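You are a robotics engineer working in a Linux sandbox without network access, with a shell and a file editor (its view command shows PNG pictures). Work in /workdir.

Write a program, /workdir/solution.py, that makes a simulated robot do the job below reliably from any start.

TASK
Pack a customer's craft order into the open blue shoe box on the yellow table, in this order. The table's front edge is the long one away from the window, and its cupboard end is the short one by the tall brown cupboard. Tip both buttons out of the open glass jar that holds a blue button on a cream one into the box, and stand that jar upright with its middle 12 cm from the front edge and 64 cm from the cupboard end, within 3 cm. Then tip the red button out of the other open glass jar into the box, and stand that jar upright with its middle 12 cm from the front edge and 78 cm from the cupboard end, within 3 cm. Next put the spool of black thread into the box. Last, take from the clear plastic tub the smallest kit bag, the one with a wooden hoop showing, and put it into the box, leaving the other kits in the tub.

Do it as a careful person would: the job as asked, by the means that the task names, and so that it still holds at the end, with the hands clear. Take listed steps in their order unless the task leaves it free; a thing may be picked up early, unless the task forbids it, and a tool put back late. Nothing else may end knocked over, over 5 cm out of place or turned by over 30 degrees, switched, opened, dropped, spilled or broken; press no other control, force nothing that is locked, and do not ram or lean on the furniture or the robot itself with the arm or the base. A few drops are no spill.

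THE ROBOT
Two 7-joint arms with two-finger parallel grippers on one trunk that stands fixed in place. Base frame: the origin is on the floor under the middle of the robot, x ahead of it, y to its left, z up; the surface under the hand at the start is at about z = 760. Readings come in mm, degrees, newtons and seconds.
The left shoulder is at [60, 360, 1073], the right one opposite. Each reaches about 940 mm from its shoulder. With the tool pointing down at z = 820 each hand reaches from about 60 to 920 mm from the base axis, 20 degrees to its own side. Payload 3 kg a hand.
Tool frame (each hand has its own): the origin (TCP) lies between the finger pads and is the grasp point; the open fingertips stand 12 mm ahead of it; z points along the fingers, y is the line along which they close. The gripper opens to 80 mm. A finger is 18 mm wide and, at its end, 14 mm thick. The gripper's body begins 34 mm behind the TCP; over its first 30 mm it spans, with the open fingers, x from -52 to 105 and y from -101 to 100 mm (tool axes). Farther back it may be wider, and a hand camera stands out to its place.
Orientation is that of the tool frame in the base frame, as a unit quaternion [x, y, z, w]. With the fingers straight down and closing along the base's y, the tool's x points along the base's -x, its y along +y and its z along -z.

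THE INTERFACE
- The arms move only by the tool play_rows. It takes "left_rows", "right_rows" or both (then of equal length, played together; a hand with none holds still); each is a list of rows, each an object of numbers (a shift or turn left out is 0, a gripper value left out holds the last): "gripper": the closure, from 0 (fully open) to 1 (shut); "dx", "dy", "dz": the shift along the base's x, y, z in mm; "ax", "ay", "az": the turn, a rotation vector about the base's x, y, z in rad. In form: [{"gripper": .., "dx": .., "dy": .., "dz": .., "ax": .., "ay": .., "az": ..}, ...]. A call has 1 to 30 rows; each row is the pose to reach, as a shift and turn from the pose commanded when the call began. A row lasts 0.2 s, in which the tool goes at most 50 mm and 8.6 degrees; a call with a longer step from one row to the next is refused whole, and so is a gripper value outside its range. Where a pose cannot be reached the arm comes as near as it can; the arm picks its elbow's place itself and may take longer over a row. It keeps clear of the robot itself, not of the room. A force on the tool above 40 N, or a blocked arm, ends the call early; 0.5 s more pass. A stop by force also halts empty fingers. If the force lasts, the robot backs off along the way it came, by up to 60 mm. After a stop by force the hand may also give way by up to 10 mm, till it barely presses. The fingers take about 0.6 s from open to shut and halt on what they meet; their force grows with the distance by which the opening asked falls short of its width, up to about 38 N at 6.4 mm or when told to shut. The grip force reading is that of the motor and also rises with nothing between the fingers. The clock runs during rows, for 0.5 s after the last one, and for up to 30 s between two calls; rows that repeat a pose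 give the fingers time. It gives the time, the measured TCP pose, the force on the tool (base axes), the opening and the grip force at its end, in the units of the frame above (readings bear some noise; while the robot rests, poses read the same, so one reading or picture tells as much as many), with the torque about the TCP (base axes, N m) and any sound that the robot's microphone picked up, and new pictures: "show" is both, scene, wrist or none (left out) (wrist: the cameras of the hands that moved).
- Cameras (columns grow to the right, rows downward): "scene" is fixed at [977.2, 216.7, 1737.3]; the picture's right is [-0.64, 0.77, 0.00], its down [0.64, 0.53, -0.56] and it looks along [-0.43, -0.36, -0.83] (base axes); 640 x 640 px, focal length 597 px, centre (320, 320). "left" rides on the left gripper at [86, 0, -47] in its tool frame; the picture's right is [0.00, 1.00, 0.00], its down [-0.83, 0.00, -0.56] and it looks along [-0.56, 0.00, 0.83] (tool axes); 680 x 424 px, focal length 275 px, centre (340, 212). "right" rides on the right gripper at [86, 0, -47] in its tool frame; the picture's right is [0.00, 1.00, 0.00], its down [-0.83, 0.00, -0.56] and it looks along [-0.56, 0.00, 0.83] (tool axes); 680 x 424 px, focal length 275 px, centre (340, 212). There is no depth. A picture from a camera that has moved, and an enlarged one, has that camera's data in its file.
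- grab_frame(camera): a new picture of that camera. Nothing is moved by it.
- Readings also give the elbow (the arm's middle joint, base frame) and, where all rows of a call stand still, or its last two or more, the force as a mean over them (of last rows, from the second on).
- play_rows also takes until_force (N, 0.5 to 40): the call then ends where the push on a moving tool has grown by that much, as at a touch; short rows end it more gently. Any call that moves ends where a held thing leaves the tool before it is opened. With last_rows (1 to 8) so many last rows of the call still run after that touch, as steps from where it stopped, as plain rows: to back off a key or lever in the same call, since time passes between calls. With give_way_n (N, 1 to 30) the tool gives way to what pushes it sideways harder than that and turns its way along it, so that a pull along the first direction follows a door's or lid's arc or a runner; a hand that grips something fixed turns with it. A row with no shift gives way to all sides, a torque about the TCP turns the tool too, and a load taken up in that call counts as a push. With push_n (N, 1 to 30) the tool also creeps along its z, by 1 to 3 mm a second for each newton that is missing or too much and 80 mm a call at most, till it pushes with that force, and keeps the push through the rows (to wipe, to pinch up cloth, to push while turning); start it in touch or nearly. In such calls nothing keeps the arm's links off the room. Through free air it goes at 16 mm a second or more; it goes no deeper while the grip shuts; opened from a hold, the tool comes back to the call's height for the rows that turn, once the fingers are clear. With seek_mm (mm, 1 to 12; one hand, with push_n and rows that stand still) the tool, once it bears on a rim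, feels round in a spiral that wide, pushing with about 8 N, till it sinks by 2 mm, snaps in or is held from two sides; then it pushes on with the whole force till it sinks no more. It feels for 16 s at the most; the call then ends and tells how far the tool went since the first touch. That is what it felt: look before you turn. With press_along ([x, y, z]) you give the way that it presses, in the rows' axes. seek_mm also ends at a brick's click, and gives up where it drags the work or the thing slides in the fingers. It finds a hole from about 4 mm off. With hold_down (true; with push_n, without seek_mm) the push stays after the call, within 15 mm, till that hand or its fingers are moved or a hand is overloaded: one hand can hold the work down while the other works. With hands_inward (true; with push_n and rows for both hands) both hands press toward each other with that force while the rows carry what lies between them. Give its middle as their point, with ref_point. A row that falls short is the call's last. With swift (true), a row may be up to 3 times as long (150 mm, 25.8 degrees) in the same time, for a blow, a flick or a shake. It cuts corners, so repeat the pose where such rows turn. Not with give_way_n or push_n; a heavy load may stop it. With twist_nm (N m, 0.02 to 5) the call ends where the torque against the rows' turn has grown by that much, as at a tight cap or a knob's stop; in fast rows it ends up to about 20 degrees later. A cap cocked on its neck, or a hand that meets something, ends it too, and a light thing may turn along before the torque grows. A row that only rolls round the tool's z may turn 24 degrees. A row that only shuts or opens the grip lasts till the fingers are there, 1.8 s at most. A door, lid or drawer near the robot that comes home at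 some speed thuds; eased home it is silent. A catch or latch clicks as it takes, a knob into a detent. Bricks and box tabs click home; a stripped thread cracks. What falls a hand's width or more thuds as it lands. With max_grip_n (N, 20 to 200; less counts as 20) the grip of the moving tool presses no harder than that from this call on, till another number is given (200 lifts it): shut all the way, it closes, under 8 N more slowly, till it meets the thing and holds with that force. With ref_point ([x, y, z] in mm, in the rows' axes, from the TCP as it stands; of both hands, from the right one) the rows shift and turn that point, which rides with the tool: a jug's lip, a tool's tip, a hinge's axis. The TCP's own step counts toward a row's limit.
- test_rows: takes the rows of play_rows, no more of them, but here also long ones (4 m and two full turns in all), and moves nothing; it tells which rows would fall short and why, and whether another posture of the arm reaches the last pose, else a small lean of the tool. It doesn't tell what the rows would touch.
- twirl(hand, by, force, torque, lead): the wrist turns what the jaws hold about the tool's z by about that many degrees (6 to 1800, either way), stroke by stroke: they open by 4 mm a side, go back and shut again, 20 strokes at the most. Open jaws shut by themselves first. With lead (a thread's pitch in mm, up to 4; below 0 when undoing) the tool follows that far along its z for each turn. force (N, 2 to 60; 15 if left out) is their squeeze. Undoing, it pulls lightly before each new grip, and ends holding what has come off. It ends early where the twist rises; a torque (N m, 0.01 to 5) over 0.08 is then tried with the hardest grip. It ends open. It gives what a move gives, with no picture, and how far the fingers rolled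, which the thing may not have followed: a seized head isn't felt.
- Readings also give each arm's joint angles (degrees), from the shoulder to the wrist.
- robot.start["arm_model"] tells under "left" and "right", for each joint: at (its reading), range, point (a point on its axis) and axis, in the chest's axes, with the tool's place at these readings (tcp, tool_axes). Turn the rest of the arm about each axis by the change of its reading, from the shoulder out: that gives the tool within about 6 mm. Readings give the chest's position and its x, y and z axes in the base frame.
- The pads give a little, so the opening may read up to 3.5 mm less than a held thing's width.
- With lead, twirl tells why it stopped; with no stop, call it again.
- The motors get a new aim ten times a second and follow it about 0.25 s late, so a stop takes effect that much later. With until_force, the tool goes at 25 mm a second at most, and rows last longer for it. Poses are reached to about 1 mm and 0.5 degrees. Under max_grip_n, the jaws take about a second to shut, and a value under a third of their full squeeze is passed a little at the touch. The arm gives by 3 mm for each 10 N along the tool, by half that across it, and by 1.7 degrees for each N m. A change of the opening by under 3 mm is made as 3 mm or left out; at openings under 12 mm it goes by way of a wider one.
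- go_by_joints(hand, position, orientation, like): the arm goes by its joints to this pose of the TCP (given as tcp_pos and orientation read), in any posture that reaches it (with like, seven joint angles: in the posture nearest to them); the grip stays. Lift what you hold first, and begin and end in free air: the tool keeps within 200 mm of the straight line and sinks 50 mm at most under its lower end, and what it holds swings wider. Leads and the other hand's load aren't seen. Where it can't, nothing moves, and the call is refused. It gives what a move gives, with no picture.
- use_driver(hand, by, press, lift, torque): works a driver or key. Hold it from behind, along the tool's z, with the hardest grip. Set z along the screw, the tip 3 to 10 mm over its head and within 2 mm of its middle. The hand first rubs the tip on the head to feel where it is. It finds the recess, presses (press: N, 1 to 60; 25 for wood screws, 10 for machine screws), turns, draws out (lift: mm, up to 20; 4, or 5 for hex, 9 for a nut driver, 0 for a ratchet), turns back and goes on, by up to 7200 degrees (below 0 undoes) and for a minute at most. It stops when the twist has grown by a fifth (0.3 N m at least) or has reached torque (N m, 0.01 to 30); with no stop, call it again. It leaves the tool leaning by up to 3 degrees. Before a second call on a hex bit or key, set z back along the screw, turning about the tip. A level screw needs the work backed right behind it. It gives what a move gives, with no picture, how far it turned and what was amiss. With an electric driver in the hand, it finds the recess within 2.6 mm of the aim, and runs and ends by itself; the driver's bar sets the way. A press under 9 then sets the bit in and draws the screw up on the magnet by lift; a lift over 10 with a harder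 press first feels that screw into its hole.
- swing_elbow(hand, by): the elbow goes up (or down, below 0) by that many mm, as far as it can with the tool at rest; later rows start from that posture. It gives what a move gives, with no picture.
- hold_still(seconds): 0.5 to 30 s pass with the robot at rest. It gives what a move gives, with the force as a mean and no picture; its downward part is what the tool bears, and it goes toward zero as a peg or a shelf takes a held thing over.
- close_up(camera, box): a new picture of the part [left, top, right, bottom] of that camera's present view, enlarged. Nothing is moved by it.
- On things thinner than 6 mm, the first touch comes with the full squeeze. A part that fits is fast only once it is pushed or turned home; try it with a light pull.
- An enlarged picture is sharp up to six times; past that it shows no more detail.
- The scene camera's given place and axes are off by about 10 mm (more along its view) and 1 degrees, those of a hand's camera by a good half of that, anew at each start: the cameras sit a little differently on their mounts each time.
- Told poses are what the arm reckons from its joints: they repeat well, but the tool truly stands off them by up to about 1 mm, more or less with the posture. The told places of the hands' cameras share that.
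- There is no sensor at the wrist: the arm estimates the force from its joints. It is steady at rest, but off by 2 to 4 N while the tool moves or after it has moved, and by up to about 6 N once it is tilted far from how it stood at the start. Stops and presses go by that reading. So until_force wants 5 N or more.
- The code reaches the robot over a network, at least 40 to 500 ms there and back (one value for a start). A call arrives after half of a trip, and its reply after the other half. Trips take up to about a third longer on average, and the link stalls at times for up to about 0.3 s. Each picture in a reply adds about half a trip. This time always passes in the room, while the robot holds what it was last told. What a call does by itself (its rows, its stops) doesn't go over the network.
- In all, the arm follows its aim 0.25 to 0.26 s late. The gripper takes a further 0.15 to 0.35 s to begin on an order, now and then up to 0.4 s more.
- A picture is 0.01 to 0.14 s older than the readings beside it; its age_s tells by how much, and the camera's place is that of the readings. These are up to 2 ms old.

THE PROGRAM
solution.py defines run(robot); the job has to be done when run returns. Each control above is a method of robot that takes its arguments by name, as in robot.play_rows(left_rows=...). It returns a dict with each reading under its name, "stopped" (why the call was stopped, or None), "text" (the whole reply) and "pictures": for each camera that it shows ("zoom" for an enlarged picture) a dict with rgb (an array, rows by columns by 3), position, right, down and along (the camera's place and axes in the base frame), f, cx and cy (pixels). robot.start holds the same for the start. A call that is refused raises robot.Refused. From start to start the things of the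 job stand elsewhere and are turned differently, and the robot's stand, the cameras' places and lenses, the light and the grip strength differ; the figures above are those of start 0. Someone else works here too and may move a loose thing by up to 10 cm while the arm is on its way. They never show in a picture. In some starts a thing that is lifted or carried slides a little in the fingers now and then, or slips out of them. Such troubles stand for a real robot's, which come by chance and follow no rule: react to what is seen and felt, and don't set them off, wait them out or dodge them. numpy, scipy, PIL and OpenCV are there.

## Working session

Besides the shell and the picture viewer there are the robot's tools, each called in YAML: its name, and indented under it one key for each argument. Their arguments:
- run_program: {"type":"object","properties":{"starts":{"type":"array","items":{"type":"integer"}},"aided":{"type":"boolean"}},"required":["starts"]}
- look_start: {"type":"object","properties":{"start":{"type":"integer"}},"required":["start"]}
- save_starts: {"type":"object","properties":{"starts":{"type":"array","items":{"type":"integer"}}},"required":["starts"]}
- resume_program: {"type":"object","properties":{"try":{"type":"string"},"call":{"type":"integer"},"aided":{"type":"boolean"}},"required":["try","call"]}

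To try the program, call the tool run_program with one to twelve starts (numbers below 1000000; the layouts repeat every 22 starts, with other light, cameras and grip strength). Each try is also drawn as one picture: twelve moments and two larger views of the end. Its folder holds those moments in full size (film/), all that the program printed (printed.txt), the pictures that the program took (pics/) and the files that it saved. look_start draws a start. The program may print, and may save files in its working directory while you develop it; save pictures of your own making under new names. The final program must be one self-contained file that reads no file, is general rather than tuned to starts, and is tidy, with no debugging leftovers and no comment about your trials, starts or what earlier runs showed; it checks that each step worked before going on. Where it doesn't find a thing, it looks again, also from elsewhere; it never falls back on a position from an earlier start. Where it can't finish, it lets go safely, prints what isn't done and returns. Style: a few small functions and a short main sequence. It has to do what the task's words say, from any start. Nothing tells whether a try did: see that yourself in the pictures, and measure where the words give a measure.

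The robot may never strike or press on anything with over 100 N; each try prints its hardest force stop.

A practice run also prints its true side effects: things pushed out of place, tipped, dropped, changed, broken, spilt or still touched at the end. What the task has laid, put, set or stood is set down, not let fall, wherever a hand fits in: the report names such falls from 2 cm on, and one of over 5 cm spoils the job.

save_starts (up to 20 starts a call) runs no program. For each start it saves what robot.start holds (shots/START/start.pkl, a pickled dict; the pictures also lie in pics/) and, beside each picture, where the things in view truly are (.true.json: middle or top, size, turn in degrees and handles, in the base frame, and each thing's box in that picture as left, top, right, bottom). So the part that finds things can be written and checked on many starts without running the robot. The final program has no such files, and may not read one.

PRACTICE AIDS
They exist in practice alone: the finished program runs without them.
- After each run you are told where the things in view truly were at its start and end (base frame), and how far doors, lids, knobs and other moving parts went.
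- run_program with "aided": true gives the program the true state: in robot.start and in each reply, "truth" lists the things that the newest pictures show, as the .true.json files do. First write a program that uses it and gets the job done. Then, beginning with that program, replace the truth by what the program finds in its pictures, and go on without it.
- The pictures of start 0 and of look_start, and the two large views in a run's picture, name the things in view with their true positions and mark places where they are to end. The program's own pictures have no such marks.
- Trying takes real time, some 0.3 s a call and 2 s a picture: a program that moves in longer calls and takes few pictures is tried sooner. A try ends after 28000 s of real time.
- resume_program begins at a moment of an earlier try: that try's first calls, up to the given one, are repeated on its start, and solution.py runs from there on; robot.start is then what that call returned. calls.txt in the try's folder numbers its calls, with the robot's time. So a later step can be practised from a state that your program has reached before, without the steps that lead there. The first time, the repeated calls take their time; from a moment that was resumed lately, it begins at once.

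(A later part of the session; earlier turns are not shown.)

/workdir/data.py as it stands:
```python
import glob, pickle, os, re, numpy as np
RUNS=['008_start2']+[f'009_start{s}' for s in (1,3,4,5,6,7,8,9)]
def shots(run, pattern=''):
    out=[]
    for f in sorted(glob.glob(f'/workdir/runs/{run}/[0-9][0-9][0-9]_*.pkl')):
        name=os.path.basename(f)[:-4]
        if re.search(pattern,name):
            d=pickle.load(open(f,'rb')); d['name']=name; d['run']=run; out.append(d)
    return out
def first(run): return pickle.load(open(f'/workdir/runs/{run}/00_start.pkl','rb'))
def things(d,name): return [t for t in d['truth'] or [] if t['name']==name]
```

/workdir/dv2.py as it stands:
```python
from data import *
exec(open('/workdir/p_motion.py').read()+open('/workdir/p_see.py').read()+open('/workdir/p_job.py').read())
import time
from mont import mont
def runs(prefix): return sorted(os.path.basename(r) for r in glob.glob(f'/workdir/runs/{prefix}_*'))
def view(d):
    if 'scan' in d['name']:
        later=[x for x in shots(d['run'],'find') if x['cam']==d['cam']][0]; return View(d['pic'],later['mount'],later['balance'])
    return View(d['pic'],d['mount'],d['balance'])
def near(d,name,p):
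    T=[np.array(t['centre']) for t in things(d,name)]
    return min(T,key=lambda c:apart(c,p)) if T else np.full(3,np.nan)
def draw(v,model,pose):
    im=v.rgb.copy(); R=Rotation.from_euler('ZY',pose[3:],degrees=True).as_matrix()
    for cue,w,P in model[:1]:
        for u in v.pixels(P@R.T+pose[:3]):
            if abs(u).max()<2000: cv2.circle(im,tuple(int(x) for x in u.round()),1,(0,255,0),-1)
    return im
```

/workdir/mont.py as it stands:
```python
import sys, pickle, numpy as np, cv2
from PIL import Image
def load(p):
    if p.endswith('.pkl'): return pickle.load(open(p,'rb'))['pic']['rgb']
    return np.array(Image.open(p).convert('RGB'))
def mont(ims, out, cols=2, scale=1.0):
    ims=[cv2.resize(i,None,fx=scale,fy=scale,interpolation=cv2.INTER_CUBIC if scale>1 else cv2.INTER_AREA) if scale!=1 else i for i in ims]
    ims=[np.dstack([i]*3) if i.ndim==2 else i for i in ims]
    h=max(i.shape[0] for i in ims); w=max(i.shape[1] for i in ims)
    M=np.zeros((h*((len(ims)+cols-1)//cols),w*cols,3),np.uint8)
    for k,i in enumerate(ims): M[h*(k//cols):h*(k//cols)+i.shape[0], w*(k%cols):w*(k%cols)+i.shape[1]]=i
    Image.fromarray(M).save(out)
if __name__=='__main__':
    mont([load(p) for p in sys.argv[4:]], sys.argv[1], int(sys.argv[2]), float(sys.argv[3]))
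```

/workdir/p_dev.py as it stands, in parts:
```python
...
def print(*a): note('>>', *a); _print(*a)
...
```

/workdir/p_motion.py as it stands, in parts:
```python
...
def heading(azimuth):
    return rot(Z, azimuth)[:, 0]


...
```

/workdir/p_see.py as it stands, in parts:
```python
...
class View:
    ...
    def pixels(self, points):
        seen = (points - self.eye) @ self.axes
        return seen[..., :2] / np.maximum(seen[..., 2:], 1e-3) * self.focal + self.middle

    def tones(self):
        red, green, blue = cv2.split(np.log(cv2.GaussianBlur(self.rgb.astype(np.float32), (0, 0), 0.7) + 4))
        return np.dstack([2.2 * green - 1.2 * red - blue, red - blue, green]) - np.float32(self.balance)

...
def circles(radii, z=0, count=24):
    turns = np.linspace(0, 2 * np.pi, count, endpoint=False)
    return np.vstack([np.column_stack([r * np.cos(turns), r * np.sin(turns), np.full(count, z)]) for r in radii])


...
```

run_program:
  starts: [3,7,11,6,14,15,16,17]
  aided: true

```text
start 3: the program ran to its end; ended at 89 s after 45 calls; force stops 0; side effects: none; picture: runs/022_start3/film.png
truly, at the start (base frame, mm): tall jam jar middle [650.0, 120.0, 804.0], turned -90.0 degrees; shoe box middle [548.0, -211.0, 818.0], turned 90.0 degrees; coat button middle [650.0, 120.0, 771.0], turned -90.0 degrees; yellow table top [550.0, 320.0, 760.0], turned -90.0 degrees; tall jam jar middle [690.0, 250.0, 804.0], turned -90.0 degrees; coat button middle [690.0, 250.0, 766.0], turned -90.0 degrees; thread spool middle [712.0, 50.0, 781.0], turned 129.0 degrees; stock shoe box top [548.0, -211.0, 764.0], turned 90.0 degrees; dream catcher kit middle [759.0, -414.0, 860.0], turned -90.0 degrees
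truly, at the end (base frame, mm): tall jam jar middle [650.0, 120.0, 804.0], turned -90.0 degrees; shoe box middle [548.0, -211.0, 818.0], turned 90.0 degrees; coat button middle [650.0, 120.0, 771.0], turned -90.0 degrees; coat button middle [650.0, 120.0, 766.0], turned -90.0 degrees; yellow table top [550.0, 320.0, 760.0], turned -90.0 degrees; tall jam jar middle [690.0, 250.0, 804.0], turned -90.0 degrees; coat button middle [690.0, 250.0, 766.0], turned -90.0 degrees; thread spool middle [712.0, 50.0, 781.0], turned 129.0 degrees; stock shoe box top [548.0, -211.0, 764.0], turned 90.0 degrees; dream catcher kit middle [548.0, -228.0, 774.0]; colouring kit middle [815.0, -384.0, 889.0], turned -92.0 degrees; scratch art kit middle [786.0, -417.0, 865.0]; lolly stick kit middle [830.0, -420.0, 871.0], turned -90.0 degrees; navy fabric pack middle [763.0, -168.0, 773.0], turned -85.0 degrees; clear plastic tub middle [783.0, -417.0, 809.0], turned -90.0 degrees

start 7: the program ran to its end; ended at 93 s after 45 calls; force stops 0; side effects: none; picture: runs/022_start7/film.png
truly, at the start (base frame, mm): tall jam jar middle [600.0, 220.0, 804.0], turned -90.0 degrees; shoe box middle [490.0, -38.0, 818.0], turned 92.0 degrees; coat button middle [600.0, 220.0, 771.0], turned -90.0 degrees; yellow table top [500.0, 420.0, 760.0], turned -90.0 degrees; tall jam jar middle [640.0, 350.0, 804.0], turned -90.0 degrees; coat button middle [640.0, 350.0, 766.0], turned -90.0 degrees; thread spool middle [687.0, 171.0, 781.0], turned 102.0 degrees; stock shoe box top [490.0, -38.0, 764.0], turned 92.0 degrees; dream catcher kit middle [709.0, -314.0, 860.0], turned -90.0 degrees
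truly, at the end (base frame, mm): tall jam jar middle [600.0, 220.0, 804.0], turned -90.0 degrees; shoe box middle [490.0, -38.0, 818.0], turned 92.0 degrees; coat button middle [600.0, 220.0, 771.0], turned -90.0 degrees; yellow table top [500.0, 420.0, 760.0], turned -90.0 degrees; tall jam jar middle [640.0, 350.0, 804.0], turned -90.0 degrees; coat button middle [640.0, 350.0, 766.0], turned -90.0 degrees; thread spool middle [687.0, 171.0, 781.0], turned 102.0 degrees; stock shoe box top [490.0, -38.0, 764.0], turned 92.0 degrees; dream catcher kit middle [492.0, -57.0, 774.0]; navy fabric pack middle [713.0, -68.0, 773.0], turned -85.0 degrees; colouring kit middle [765.0, -284.0, 890.0], turned -91.0 degrees; scratch art kit middle [736.0, -317.0, 865.0]; lolly stick kit middle [780.0, -320.0, 870.0], turned -90.0 degrees; clear plastic tub middle [733.0, -317.0, 809.0], turned -90.0 degrees
truly, parts that move: left stock cupboard door turns from 0 (shut) to 92 (open) degrees: 0 at the start, 0 to 0 on the way, 0 at the end

start 11: the program ran to its end; ended at 98 s after 45 calls; force stops 0; side effects: none; picture: runs/022_start11/film.png
truly, at the start (base frame, mm): tall jam jar middle [650.0, 220.0, 804.0], turned -90.0 degrees; shoe box middle [510.0, -88.0, 818.0], turned -113.0 degrees; coat button middle [650.0, 220.0, 771.0], turned -90.0 degrees; yellow table top [550.0, 420.0, 760.0], turned -90.0 degrees; tall jam jar middle [690.0, 350.0, 804.0], turned -90.0 degrees; coat button middle [690.0, 350.0, 766.0], turned -90.0 degrees; thread spool middle [758.0, 154.0, 781.0], turned -95.0 degrees; stock shoe box top [510.0, -88.0, 764.0], turned -113.0 degrees; dream catcher kit middle [759.0, -314.0, 860.0], turned -90.0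 degrees
truly, at the end (base frame, mm): tall jam jar middle [650.0, 220.0, 804.0], turned -90.0 degrees; shoe box middle [511.0, -89.0, 818.0], turned -113.0 degrees; coat button middle [650.0, 220.0, 771.0], turned -90.0 degrees; yellow table top [550.0, 420.0, 760.0], turned -90.0 degrees; tall jam jar middle [690.0, 350.0, 804.0], turned -90.0 degrees; coat button middle [690.0, 350.0, 766.0], turned -90.0 degrees; thread spool middle [758.0, 154.0, 781.0], turned -95.0 degrees; stock shoe box top [511.0, -89.0, 764.0], turned -113.0 degrees; dream catcher kit middle [526.0, -89.0, 788.0]; scratch art kit middle [786.0, -317.0, 865.0]; colouring kit middle [815.0, -284.0, 889.0], turned -92.0 degrees; navy fabric pack middle [763.0, -68.0, 773.0], turned -85.0 degrees
truly, parts that move: left stock cupboard door turns from 0 (shut) to 92 (open) degrees: 0 at the start, 0 to 0 on the way, 0 at the end

start 6: the program ran to its end; ended at 91 s after 45 calls; force stops 0; side effects: none; picture: runs/022_start6/film.png
truly, at the start (base frame, mm): tall jam jar middle [650.0, 120.0, 804.0], turned -90.0 degrees; shoe box middle [513.0, -143.0, 818.0], turned 69.0 degrees; coat button middle [650.0, 120.0, 771.0], turned -90.0 degrees; yellow table top [550.0, 320.0, 760.0], turned -90.0 degrees; tall jam jar middle [690.0, 250.0, 804.0], turned -90.0 degrees; coat button middle [690.0, 250.0, 766.0], turned -90.0 degrees; thread spool middle [754.0, 86.0, 781.0], turned -135.0 degrees; stock shoe box top [513.0, -143.0, 764.0], turned 69.0 degrees; dream catcher kit middle [759.0, -414.0, 860.0], turned -90.0 degrees; colouring kit middle [813.0, -384.0, 891.0], turned -91.0 degrees
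truly, at the end (base frame, mm): tall jam jar middle [650.0, 120.0, 804.0], turned -90.0 degrees; shoe box middle [513.0, -143.0, 818.0], turned 69.0 degrees; coat button middle [650.0, 120.0, 771.0], turned -90.0 degrees; yellow table top [550.0, 320.0, 760.0], turned -90.0 degrees; tall jam jar middle [690.0, 250.0, 804.0], turned -90.0 degrees; coat button middle [690.0, 250.0, 766.0], turned -90.0 degrees; thread spool middle [754.0, 86.0, 781.0], turned -135.0 degrees; stock shoe box top [513.0, -143.0, 764.0], turned 69.0 degrees; dream catcher kit middle [510.0, -165.0, 774.0]; navy fabric pack middle [763.0, -168.0, 773.0], turned -85.0 degrees; colouring kit middle [815.0, -384.0, 889.0], turned -92.0 degrees; scratch art kit middle [787.0, -417.0, 865.0]

start 14: the program ran to its end; ended at 91 s after 45 calls; force stops 0; side effects: none; picture: runs/022_start14/film.png
truly, at the start (base frame, mm): tall jam jar middle [650.0, 220.0, 804.0], turned -90.0 degrees; shoe box middle [530.0, -80.0, 818.0], turned -90.0 degrees; coat button middle [650.0, 220.0, 771.0], turned -90.0 degrees; coat button middle [650.0, 220.0, 766.0], turned -90.0 degrees; yellow table top [550.0, 420.0, 760.0], turned -90.0 degrees; tall jam jar middle [690.0, 350.0, 804.0], turned -90.0 degrees; coat button middle [690.0, 350.0, 766.0], turned -90.0 degrees; thread spool middle [711.0, 78.0, 781.0], turned -134.0 degrees; stock shoe box top [530.0, -80.0, 764.0], turned -90.0 degrees; dream catcher kit middle [759.0, -314.0, 860.0], turned -90.0 degrees; colouring kit middle [813.0, -284.0, 891.0], turned -91.0 degrees; scratch art kit middle [784.0, -318.0, 867.0], turned -91.0 degrees; lolly stick kit middle [829.0, -320.0, 871.0], turned -89.0 degrees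; handwritten price card middle [959.0, -353.0, 1021.0], turned -90.0 degrees; navy fabric pack middle [763.0, -68.0, 773.0], turned -85.0 degrees; clear plastic tub middle [783.0, -317.0, 809.0], turned -90.0 degrees
truly, at the end (base frame, mm): tall jam jar middle [650.0, 220.0, 804.0], turned -90.0 degrees; shoe box middle [530.0, -80.0, 818.0], turned -90.0 degrees; coat button middle [650.0, 220.0, 771.0], turned -90.0 degrees; coat button middle [650.0, 220.0, 766.0], turned -90.0 degrees; yellow table top [550.0, 420.0, 760.0], turned -90.0 degrees; tall jam jar middle [690.0, 350.0, 804.0], turned -90.0 degrees; coat button middle [690.0, 350.0, 766.0], turned -90.0 degrees; thread spool middle [711.0, 78.0, 781.0], turned -134.0 degrees; stock shoe box top [530.0, -80.0, 764.0], turned -90.0 degrees; dream catcher kit middle [520.0, -95.0, 774.0]; colouring kit middle [814.0, -284.0, 889.0], turned -92.0 degrees; scratch art kit middle [786.0, -317.0, 865.0]; navy fabric pack middle [763.0, -68.0, 773.0], turned -85.0 degrees; lolly stick kit middle [830.0, -320.0, 871.0], turned -89.0 degrees; clear plastic tub middle [783.0, -317.0, 809.0], turned -90.0 degrees
truly, parts that move: left stock cupboard door turns from 0 (shut) to 92 (open) degrees: 0 at the start, 0 to 0 on the way, 0 at the end

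start 15: the program ran to its end; ended at 95 s after 45 calls; force stops 0; side effects: none; picture: runs/022_start15/film.png
truly, at the start (base frame, mm): tall jam jar middle [650.0, 220.0, 804.0], turned -90.0 degrees; shoe box middle [530.0, -80.0, 818.0], turned -90.0 degrees; coat button middle [650.0, 220.0, 771.0], turned -90.0 degrees; yellow table top [550.0, 420.0, 760.0], turned -90.0 degrees; tall jam jar middle [690.0, 350.0, 804.0], turned -90.0 degrees; coat button middle [690.0, 350.0, 766.0], turned -90.0 degrees; thread spool middle [766.0, 118.0, 781.0], turned -132.0 degrees; stock shoe box top [530.0, -80.0, 764.0], turned -90.0 degrees; dream catcher kit middle [759.0, -314.0, 860.0], turned -90.0 degrees
truly, at the end (base frame, mm): tall jam jar middle [650.0, 220.0, 804.0], turned -90.0 degrees; shoe box middle [530.0, -80.0, 818.0], turned -90.0 degrees; coat button middle [650.0, 220.0, 771.0], turned -90.0 degrees; yellow table top [550.0, 420.0, 760.0], turned -90.0 degrees; tall jam jar middle [690.0, 350.0, 804.0], turned -90.0 degrees; coat button middle [690.0, 350.0, 766.0], turned -90.0 degrees; thread spool middle [766.0, 118.0, 781.0], turned -132.0 degrees; stock shoe box top [530.0, -80.0, 764.0], turned -90.0 degrees; dream catcher kit middle [539.0, -104.0, 774.0]; colouring kit middle [814.0, -284.0, 889.0], turned -92.0 degrees; scratch art kit middle [786.0, -317.0, 866.0]; navy fabric pack middle [763.0, -68.0, 773.0], turned -85.0 degrees; lolly stick kit middle [830.0, -320.0, 871.0], turned -89.0 degrees; clear plastic tub middle [783.0, -317.0, 809.0], turned -90.0 degrees
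truly, parts that move: left stock cupboard door turns from 0 (shut) to 92 (open) degrees: 0 at the start, 0 to 0 on the way, 0 at the end

start 16: the program ran to its end; ended at 97 s after 45 calls; force stops 0; side effects: none; picture: runs/022_start16/film.png
truly, at the start (base frame, mm): tall jam jar middle [650.0, 170.0, 804.0], turned -90.0 degrees; shoe box middle [530.0, -130.0, 818.0], turned -90.0 degrees; coat button middle [650.0, 170.0, 771.0], turned -90.0 degrees; yellow table top [550.0, 370.0, 760.0], turned -90.0 degrees; tall jam jar middle [690.0, 300.0, 804.0], turned -90.0 degrees; coat button middle [690.0, 300.0, 766.0], turned -90.0 degrees; thread spool middle [703.0, 10.0, 781.0], turned 47.0 degrees; stock shoe box top [530.0, -130.0, 764.0], turned -90.0 degrees; dream catcher kit middle [759.0, -364.0, 860.0], turned -90.0 degrees
truly, at the end (base frame, mm): tall jam jar middle [650.0, 170.0, 804.0], turned -90.0 degrees; shoe box middle [530.0, -130.0, 818.0], turned -90.0 degrees; coat button middle [650.0, 170.0, 771.0], turned -90.0 degrees; coat button middle [650.0, 170.0, 766.0], turned -90.0 degrees; yellow table top [550.0, 370.0, 760.0], turned -90.0 degrees; tall jam jar middle [690.0, 300.0, 804.0], turned -90.0 degrees; coat button middle [690.0, 300.0, 766.0], turned -90.0 degrees; thread spool middle [703.0, 10.0, 781.0], turned 47.0 degrees; stock shoe box top [530.0, -130.0, 764.0], turned -90.0 degrees; dream catcher kit middle [535.0, -129.0, 778.0]; colouring kit middle [814.0, -334.0, 890.0], turned -92.0 degrees; scratch art kit middle [786.0, -367.0, 866.0]; navy fabric pack middle [763.0, -118.0, 773.0], turned -85.0 degrees; lolly stick kit middle [830.0, -370.0, 871.0], turned -90.0 degrees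; clear plastic tub middle [783.0, -367.0, 809.0], turned -90.0 degrees

start 17: the program ran to its end; ended at 95 s after 45 calls; force stops 0; side effects: none; picture: runs/022_start17/film.png
truly, at the start (base frame, mm): tall jam jar middle [650.0, 220.0, 804.0], turned -90.0 degrees; shoe box middle [530.0, -80.0, 818.0], turned -90.0 degrees; coat button middle [650.0, 220.0, 771.0], turned -90.0 degrees; yellow table top [550.0, 420.0, 760.0], turned -90.0 degrees; tall jam jar middle [690.0, 350.0, 804.0], turned -90.0 degrees; coat button middle [690.0, 350.0, 766.0], turned -90.0 degrees; thread spool middle [699.0, 51.0, 781.0], turned -148.0 degrees; stock shoe box top [530.0, -80.0, 764.0], turned -90.0 degrees; dream catcher kit middle [759.0, -314.0, 860.0], turned -90.0 degrees
truly, at the end (base frame, mm): tall jam jar middle [650.0, 220.0, 804.0], turned -90.0 degrees; shoe box middle [530.0, -80.0, 818.0], turned -90.0 degrees; coat button middle [650.0, 220.0, 771.0], turned -90.0 degrees; coat button middle [650.0, 220.0, 766.0], turned -90.0 degrees; yellow table top [550.0, 420.0, 760.0], turned -90.0 degrees; tall jam jar middle [690.0, 350.0, 804.0], turned -90.0 degrees; coat button middle [690.0, 350.0, 766.0], turned -90.0 degrees; thread spool middle [699.0, 51.0, 781.0], turned -148.0 degrees; stock shoe box top [530.0, -80.0, 764.0], turned -90.0 degrees; dream catcher kit middle [522.0, -39.0, 783.0]; colouring kit middle [815.0, -284.0, 889.0], turned -92.0 degrees; scratch art kit middle [787.0, -317.0, 865.0]; navy fabric pack middle [763.0, -68.0, 773.0], turned -85.0 degrees; lolly stick kit middle [830.0, -320.0, 871.0], turned -90.0 degrees; clear plastic tub middle [783.0, -317.0, 809.0], turned -90.0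 degrees
truly, parts that move: left stock cupboard door turns from 0 (shut) to 92 (open) degrees: 0 at the start, 0 to 0 on the way, 0 at the end
```

```bash
cd /workdir && python3 - <<'EOF'
from dv2 import *
ims=[]
for r in runs('022'):
    S=[d for d in shots(r) if 'scan' not in d['name'] and 'find' not in d['name']]
    print(r,[d['name'][4:]+d['cam'][0] for d in S])
    f=lambda d,flip=False,crop=None: cv2.resize((d['pic']['rgb'] if crop is None else d['pic']['rgb'][crop])[::(-1 if flip else 1),::(-1 if flip else 1)],(200,200),interpolation=cv2.INTER_AREA)
    c=(slice(60,424),slice(158,522))
    ims+=[f(S[0],1),f(S[1],1),f(S[2],1),f(S[4],0,c),f(S[5],0,c),f(S[6],0,c),f(S[7],0,(slice(90,330),slice(220,460)))]
mont(ims,'v/a.png',7,1)
EOF
```

```text
022_start11 ['seize2-shotl', 'seize2-shotl', 'run-shotl', 'lay_kit-confirml', 'lay_kit-grip2r', 'lay_kit-grip2r', 'run-runr', 'run-runr', 'run-runr']
022_start14 ['seize2-shotl', 'seize2-shotl', 'run-shotl', 'lay_kit-confirml', 'lay_kit-grip2r', 'lay_kit-grip2r', 'run-runr', 'run-runr', 'run-runr']
022_start15 ['seize2-shotl', 'seize2-shotl', 'run-shotl', 'lay_kit-confirml', 'lay_kit-grip2r', 'lay_kit-grip2r', 'run-runr', 'run-runr', 'run-runr']
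022_start16 ['seize2-shotl', 'seize2-shotl', 'run-shotl', 'lay_kit-confirml', 'lay_kit-grip2r', 'lay_kit-grip2r', 'run-runr', 'run-runr', 'run-runr']
022_start17 ['seize2-shotl', 'seize2-shotl', 'run-shotl', 'lay_kit-confirml', 'lay_kit-grip2r', 'lay_kit-grip2r', 'run-runr', 'run-runr', 'run-runr']
022_start3 ['seize2-shotl', 'seize2-shotl', 'run-shotl', 'lay_kit-confirml', 'lay_kit-grip2r', 'lay_kit-grip2r', 'run-runr', 'run-runr', 'run-runr']
022_start6 ['seize2-shotl', 'seize2-shotl', 'run-shotl', 'lay_kit-confirml', 'lay_kit-grip2r', 'lay_kit-grip2r', 'run-runr', 'run-runr', 'run-runr']
022_start7 ['seize2-shotl', 'seize2-shotl', 'run-shotl', 'lay_kit-confirml', 'lay_kit-grip2r', 'lay_kit-grip2r', 'run-runr', 'run-runr', 'run-runr']
```

View /workdir/v/a.png

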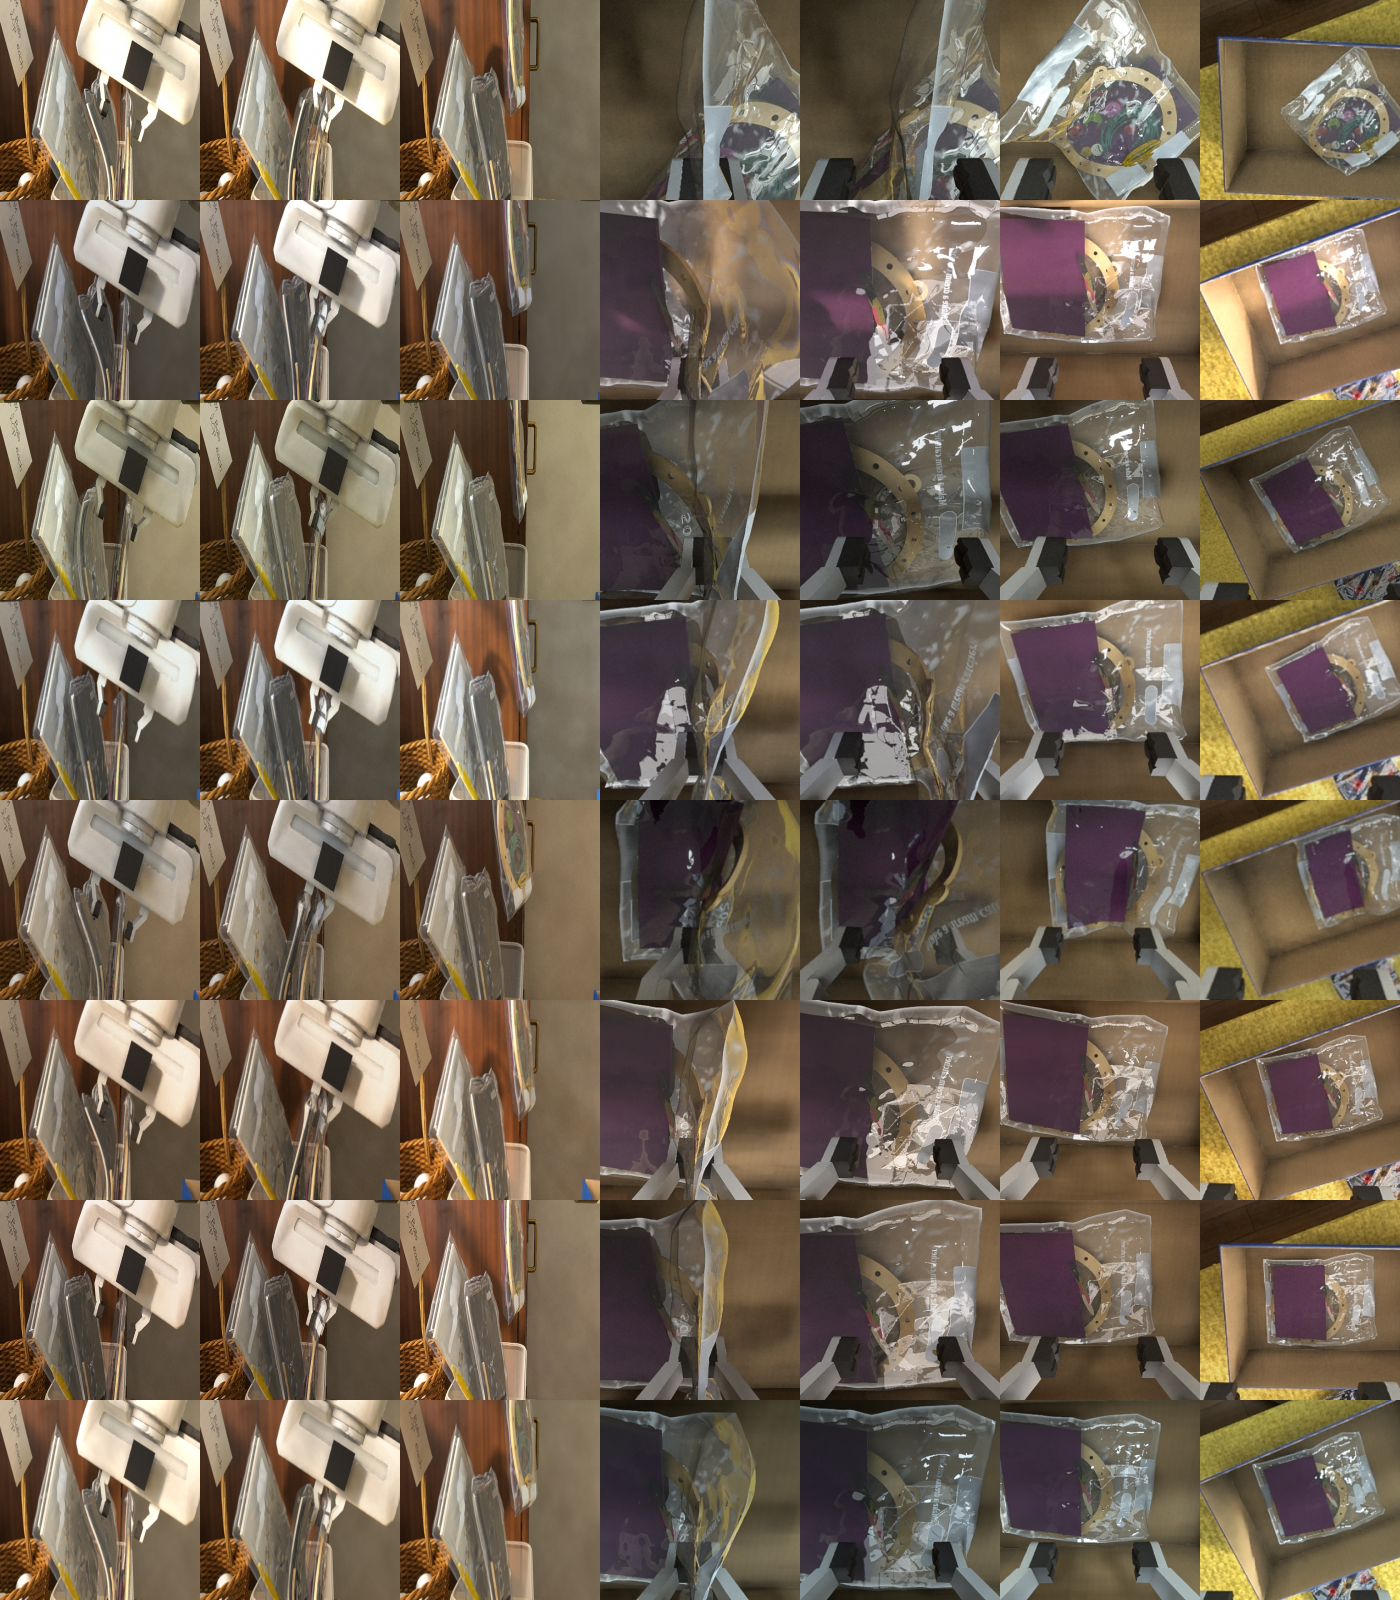

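```bash
cd /workdir && python3 - <<'EOF'
from dv2 import *
ims=[]
for r in ('022_start11','022_start17','022_start3','022_start6'):
    S=[d for d in shots(r) if 'scan' not in d['name'] and 'find' not in d['name']]
    for d in S[:2]:
        im=d['pic']['rgb'][::-1,::-1]; h=len(im)
        ims.append(cv2.resize(im[int(h*.3):int(h*.9),int(h*.28):int(h*.88)],(390,390),interpolation=cv2.INTER_CUBIC))
mont(ims,'v/a.png',4,1)
EOF
grep -h "seize2-seize\|run-take_kit\|hoop .*,9[0-9]\]" runs/022_start{11,17,3,6}/log.txt | cut -c1-140
```

```text
    SPOT the kit's hoop [754,-301,837,-2,95] s=0.69 err=[-5,13]
    SPOT the kit's hoop [754,-300,836,-1,95] s=0.70 err=[-5,14]
#22 run-take_kit play r t=61.7 p=[629,-347,984] Fz=2.2 gap=50.0/0.1 q=[2,3,-1,134,17,22,-33] 
#23 run-take_kit go_b r t=63.8 p=[712,-306,1060] Fz=1.4 gap=50.0/0.0 q=[2,9,2,115,-4,33,-81] 
#24 run-take_kit play r t=65.1 p=[732,-306,985] Fz=0.8 gap=50.0/0.1 q=[2,18,1,114,-6,25,-79] 
#25 run-take_kit play r t=69.0 p=[740,-306,920] Fz=3.9 gap=50.3/0.2 q=[3,26,1,113,-7,18,-78] 
#27 seize2-seize play r t=70.9 p=[740,-306,919] Fz=2.4 gap=1.5/22.0 q=[3,26,1,114,-7,17,-78] 
#29 run-take_kit play r t=73.8 p=[751,-306,1085] Fz=0.6 gap=1.5/21.9 q=[0,26,4,79,-2,74,-83] 
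    SPOT the kit's hoop [753,-302,837,-1,95] s=0.67 err=[-6,12]
    SPOT the kit's hoop [753,-301,837,0,94] s=0.73 err=[-6,13]
#22 run-take_kit play r t=60.3 p=[628,-347,984] Fz=1.0 gap=50.0/0.0 q=[2,3,0,135,17,22,-33] 
#23 run-take_kit go_b r t=62.3 p=[712,-306,1060] Fz=1.0 gap=50.0/0.1 q=[2,9,2,115,-4,33,-81] 
#24 run-take_kit play r t=63.5 p=[731,-308,988] Fz=0.9 gap=50.0/0.0 q=[2,18,2,114,-5,25,-80] 
#25 run-take_kit play r t=67.3 p=[738,-307,918] Fz=3.0 gap=50.0/0.6 q=[4,26,0,114,-5,17,-80] 
#27 seize2-seize play r t=69.2 p=[738,-307,918] Fz=2.3 gap=1.6/21.4 q=[4,26,0,114,-5,17,-80] 
#29 run-take_kit play r t=72.0 p=[750,-307,1085] Fz=-0.6 gap=1.8/21.2 q=[1,26,3,80,-1,73,-84] 
    SPOT the kit's hoop [755,-402,836,1,94] s=0.66 err=[-4,12]
    SPOT the kit's hoop [753,-400,837,0,94] s=0.67 err=[-6,14]
#22 run-take_kit play r t=57.4 p=[631,-447,982] Fz=-0.9 gap=49.9/0.0 q=[-6,5,-2,131,23,26,-48] 
#23 run-take_kit go_b r t=59.3 p=[712,-405,1061] Fz=0.2 gap=49.9/0.0 q=[-5,9,1,115,1,33,-95] 
#24 run-take_kit play r t=60.3 p=[731,-407,987] Fz=-0.1 gap=49.9/0.1 q=[-2,18,-1,114,3,25,-96] 
#25 run-take_kit play r t=64.1 p=[740,-406,920] Fz=1.8 gap=50.2/0.7 q=[-4,26,0,114,5,17,-98] 
#27 seize2-seize play r t=65.6 p=[740,-406,919] Fz=1.0 gap=1.5/30.6 q=[-4,26,0,114,5,17,-98] 
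#29 run-take_kit play r t=68.1 p=[751,-406,1085] Fz=-1.9 gap=1.5/31.3 q=[-2,26,-1,79,0,74,-94] 
    SPOT the kit's hoop [751,-403,837,-1,94] s=0.62 err=[-8,11]
    SPOT the kit's hoop [752,-403,837,-2,95] s=0.65 err=[-7,11]
#22 run-take_kit play r t=57.5 p=[626,-448,984] Fz=1.4 gap=49.9/0.0 q=[-14,4,4,132,22,26,-48] 
#23 run-take_kit go_b r t=59.3 p=[710,-407,1060] Fz=1.9 gap=49.9/0.0 q=[-12,9,8,115,0,33,-92] 
#24 run-take_kit play r t=60.5 p=[731,-409,986] Fz=1.3 gap=49.9/0.0 q=[-11,18,7,115,-3,24,-90] 
#25 run-take_kit play r t=64.3 p=[738,-408,920] Fz=2.6 gap=49.9/0.1 q=[-8,25,4,114,-2,17,-91] 
#27 seize2-seize play r t=65.8 p=[738,-408,919] Fz=3.2 gap=1.7/23.0 q=[-8,25,4,114,-2,17,-91] 
#29 run-take_kit play r t=68.4 p=[749,-408,1085] Fz=0.8 gap=1.7/23.1 q=[-7,25,5,81,-2,73,-90] 
```

View /workdir/v/a.png

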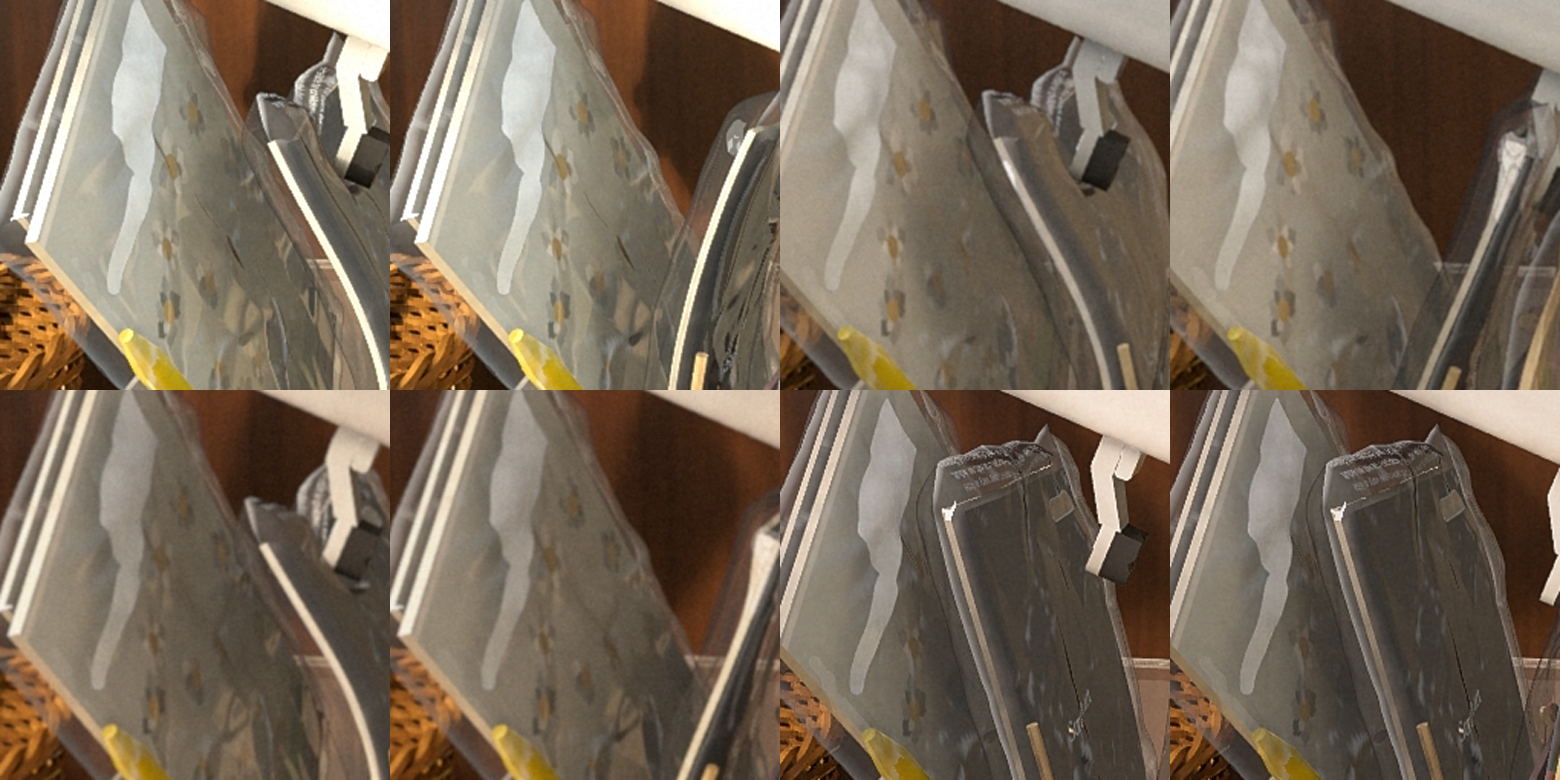

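```bash
cd /workdir && python3 - <<'EOF'
from dv2 import *
ims=[];b=[]
for r in runs('022'):
    for d in shots(r,'lay_kit-confirm'):
        v=view(d); t=things(d,'dream catcher kit')[0]; u=v.pixels(np.array(t['centre'])).round().astype(int)
        ims.append(cv2.copyMakeBorder(v.rgb,100,100,100,100,cv2.BORDER_CONSTANT)[u[1]+20:u[1]+180,u[0]+20:u[0]+180][::-1,::-1]); print(r,t['centre'])
mont(ims,'v/a.png',4,2.2)
EOF
grep -h -B1 "lay_kit-confirm" runs/022_start*/log.txt | grep play | cut -c1-80
```

```text
022_start11 [505.0, -161.0, 1029.0]
022_start14 [520.0, -145.0, 1026.0]
022_start15 [538.0, -145.0, 1029.0]
022_start16 [533.0, -199.0, 1021.0]
022_start17 [515.0, -151.0, 1026.0]
022_start3 [550.0, -274.0, 1025.0]
022_start6 [495.0, -209.0, 1027.0]
022_start7 [499.0, -106.0, 1027.0]
#33 run-lay_kit play r t=81.8 p=[482,-154,1085] Fz=2.0 gap=1.9/22.1 q=[13,-14,12
#33 run-lay_kit play r t=76.4 p=[526,-151,1084] Fz=-0.9 gap=1.8/23.7 q=[12,-7,11
#33 run-lay_kit play r t=79.1 p=[531,-150,1085] Fz=-0.6 gap=1.5/40.4 q=[16,-6,7,
#33 run-lay_kit play r t=80.9 p=[531,-203,1084] Fz=-2.2 gap=1.4/32.3 q=[6,-9,11,
#33 run-lay_kit play r t=79.2 p=[532,-148,1085] Fz=0.6 gap=1.6/20.4 q=[16,-5,7,1
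#33 run-lay_kit play r t=75.3 p=[550,-281,1085] Fz=-1.3 gap=1.8/30.9 q=[8,-9,0,1
#33 run-lay_kit play r t=76.5 p=[487,-210,1084] Fz=0.7 gap=1.7/22.9 q=[4,-17,14,
#33 run-lay_kit play r t=77.8 p=[497,-109,1085] Fz=-1.6 gap=1.8/24.0 q=[34,-8,-4
```

View /workdir/v/a.png

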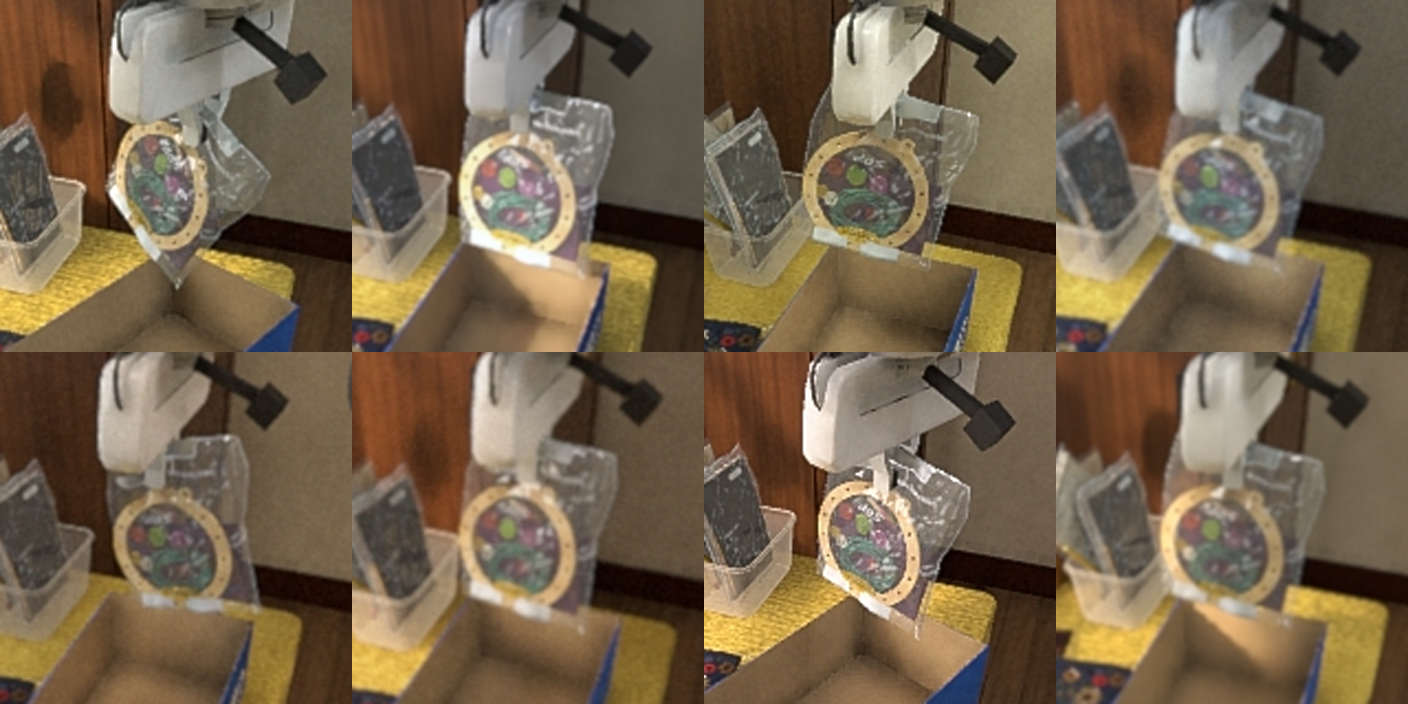

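```bash
cd /workdir && cat > t4.py <<'EOF'
from dv2 import *
for r in runs('022'):
    d=shots(r,'run-run')[-1]; v=view(d); c=np.array(things(d,'dream catcher kit')[0]['centre'])
    b=[t for t in shots(r,'')[-1]['truth'] if t['name']=='shoe box'][0]
    P=c-40*heading(b['yaw']%180)+[0,0,8]+circles([5,15,25]); u=v.pixels(P).astype(int); T=v.tones()[u[:,1],u[:,0]]
    print(r,np.percentile(T,[10,50,90],axis=0).T.round(2).tolist())
EOF
python3 t4.py
```

```text
022_start11 [[0.01, 0.05, 0.16], [-0.0, 0.16, 0.38], [-0.45, -0.17, 0.21]]
022_start14 [[-0.93, -0.83, -0.62], [0.15, 0.21, 0.23], [-0.97, -0.84, -0.77]]
022_start15 [[-0.84, -0.76, -0.61], [0.1, 0.11, 0.13], [-1.04, -0.96, -0.81]]
022_start16 [[-0.78, -0.71, -0.59], [0.13, 0.15, 0.17], [-1.12, -1.08, -1.03]]
022_start17 [[-0.81, -0.71, -0.65], [0.08, 0.1, 0.12], [-0.85, -0.75, -0.69]]
022_start3 [[-0.75, -0.73, -0.67], [0.16, 0.17, 0.18], [-1.12, -1.09, -1.03]]
022_start6 [[-0.81, -0.77, -0.69], [0.16, 0.17, 0.18], [-1.13, -1.09, -1.05]]
022_start7 [[-0.72, -0.7, -0.63], [0.11, 0.12, 0.13], [-1.11, -1.06, -1.0]]
```

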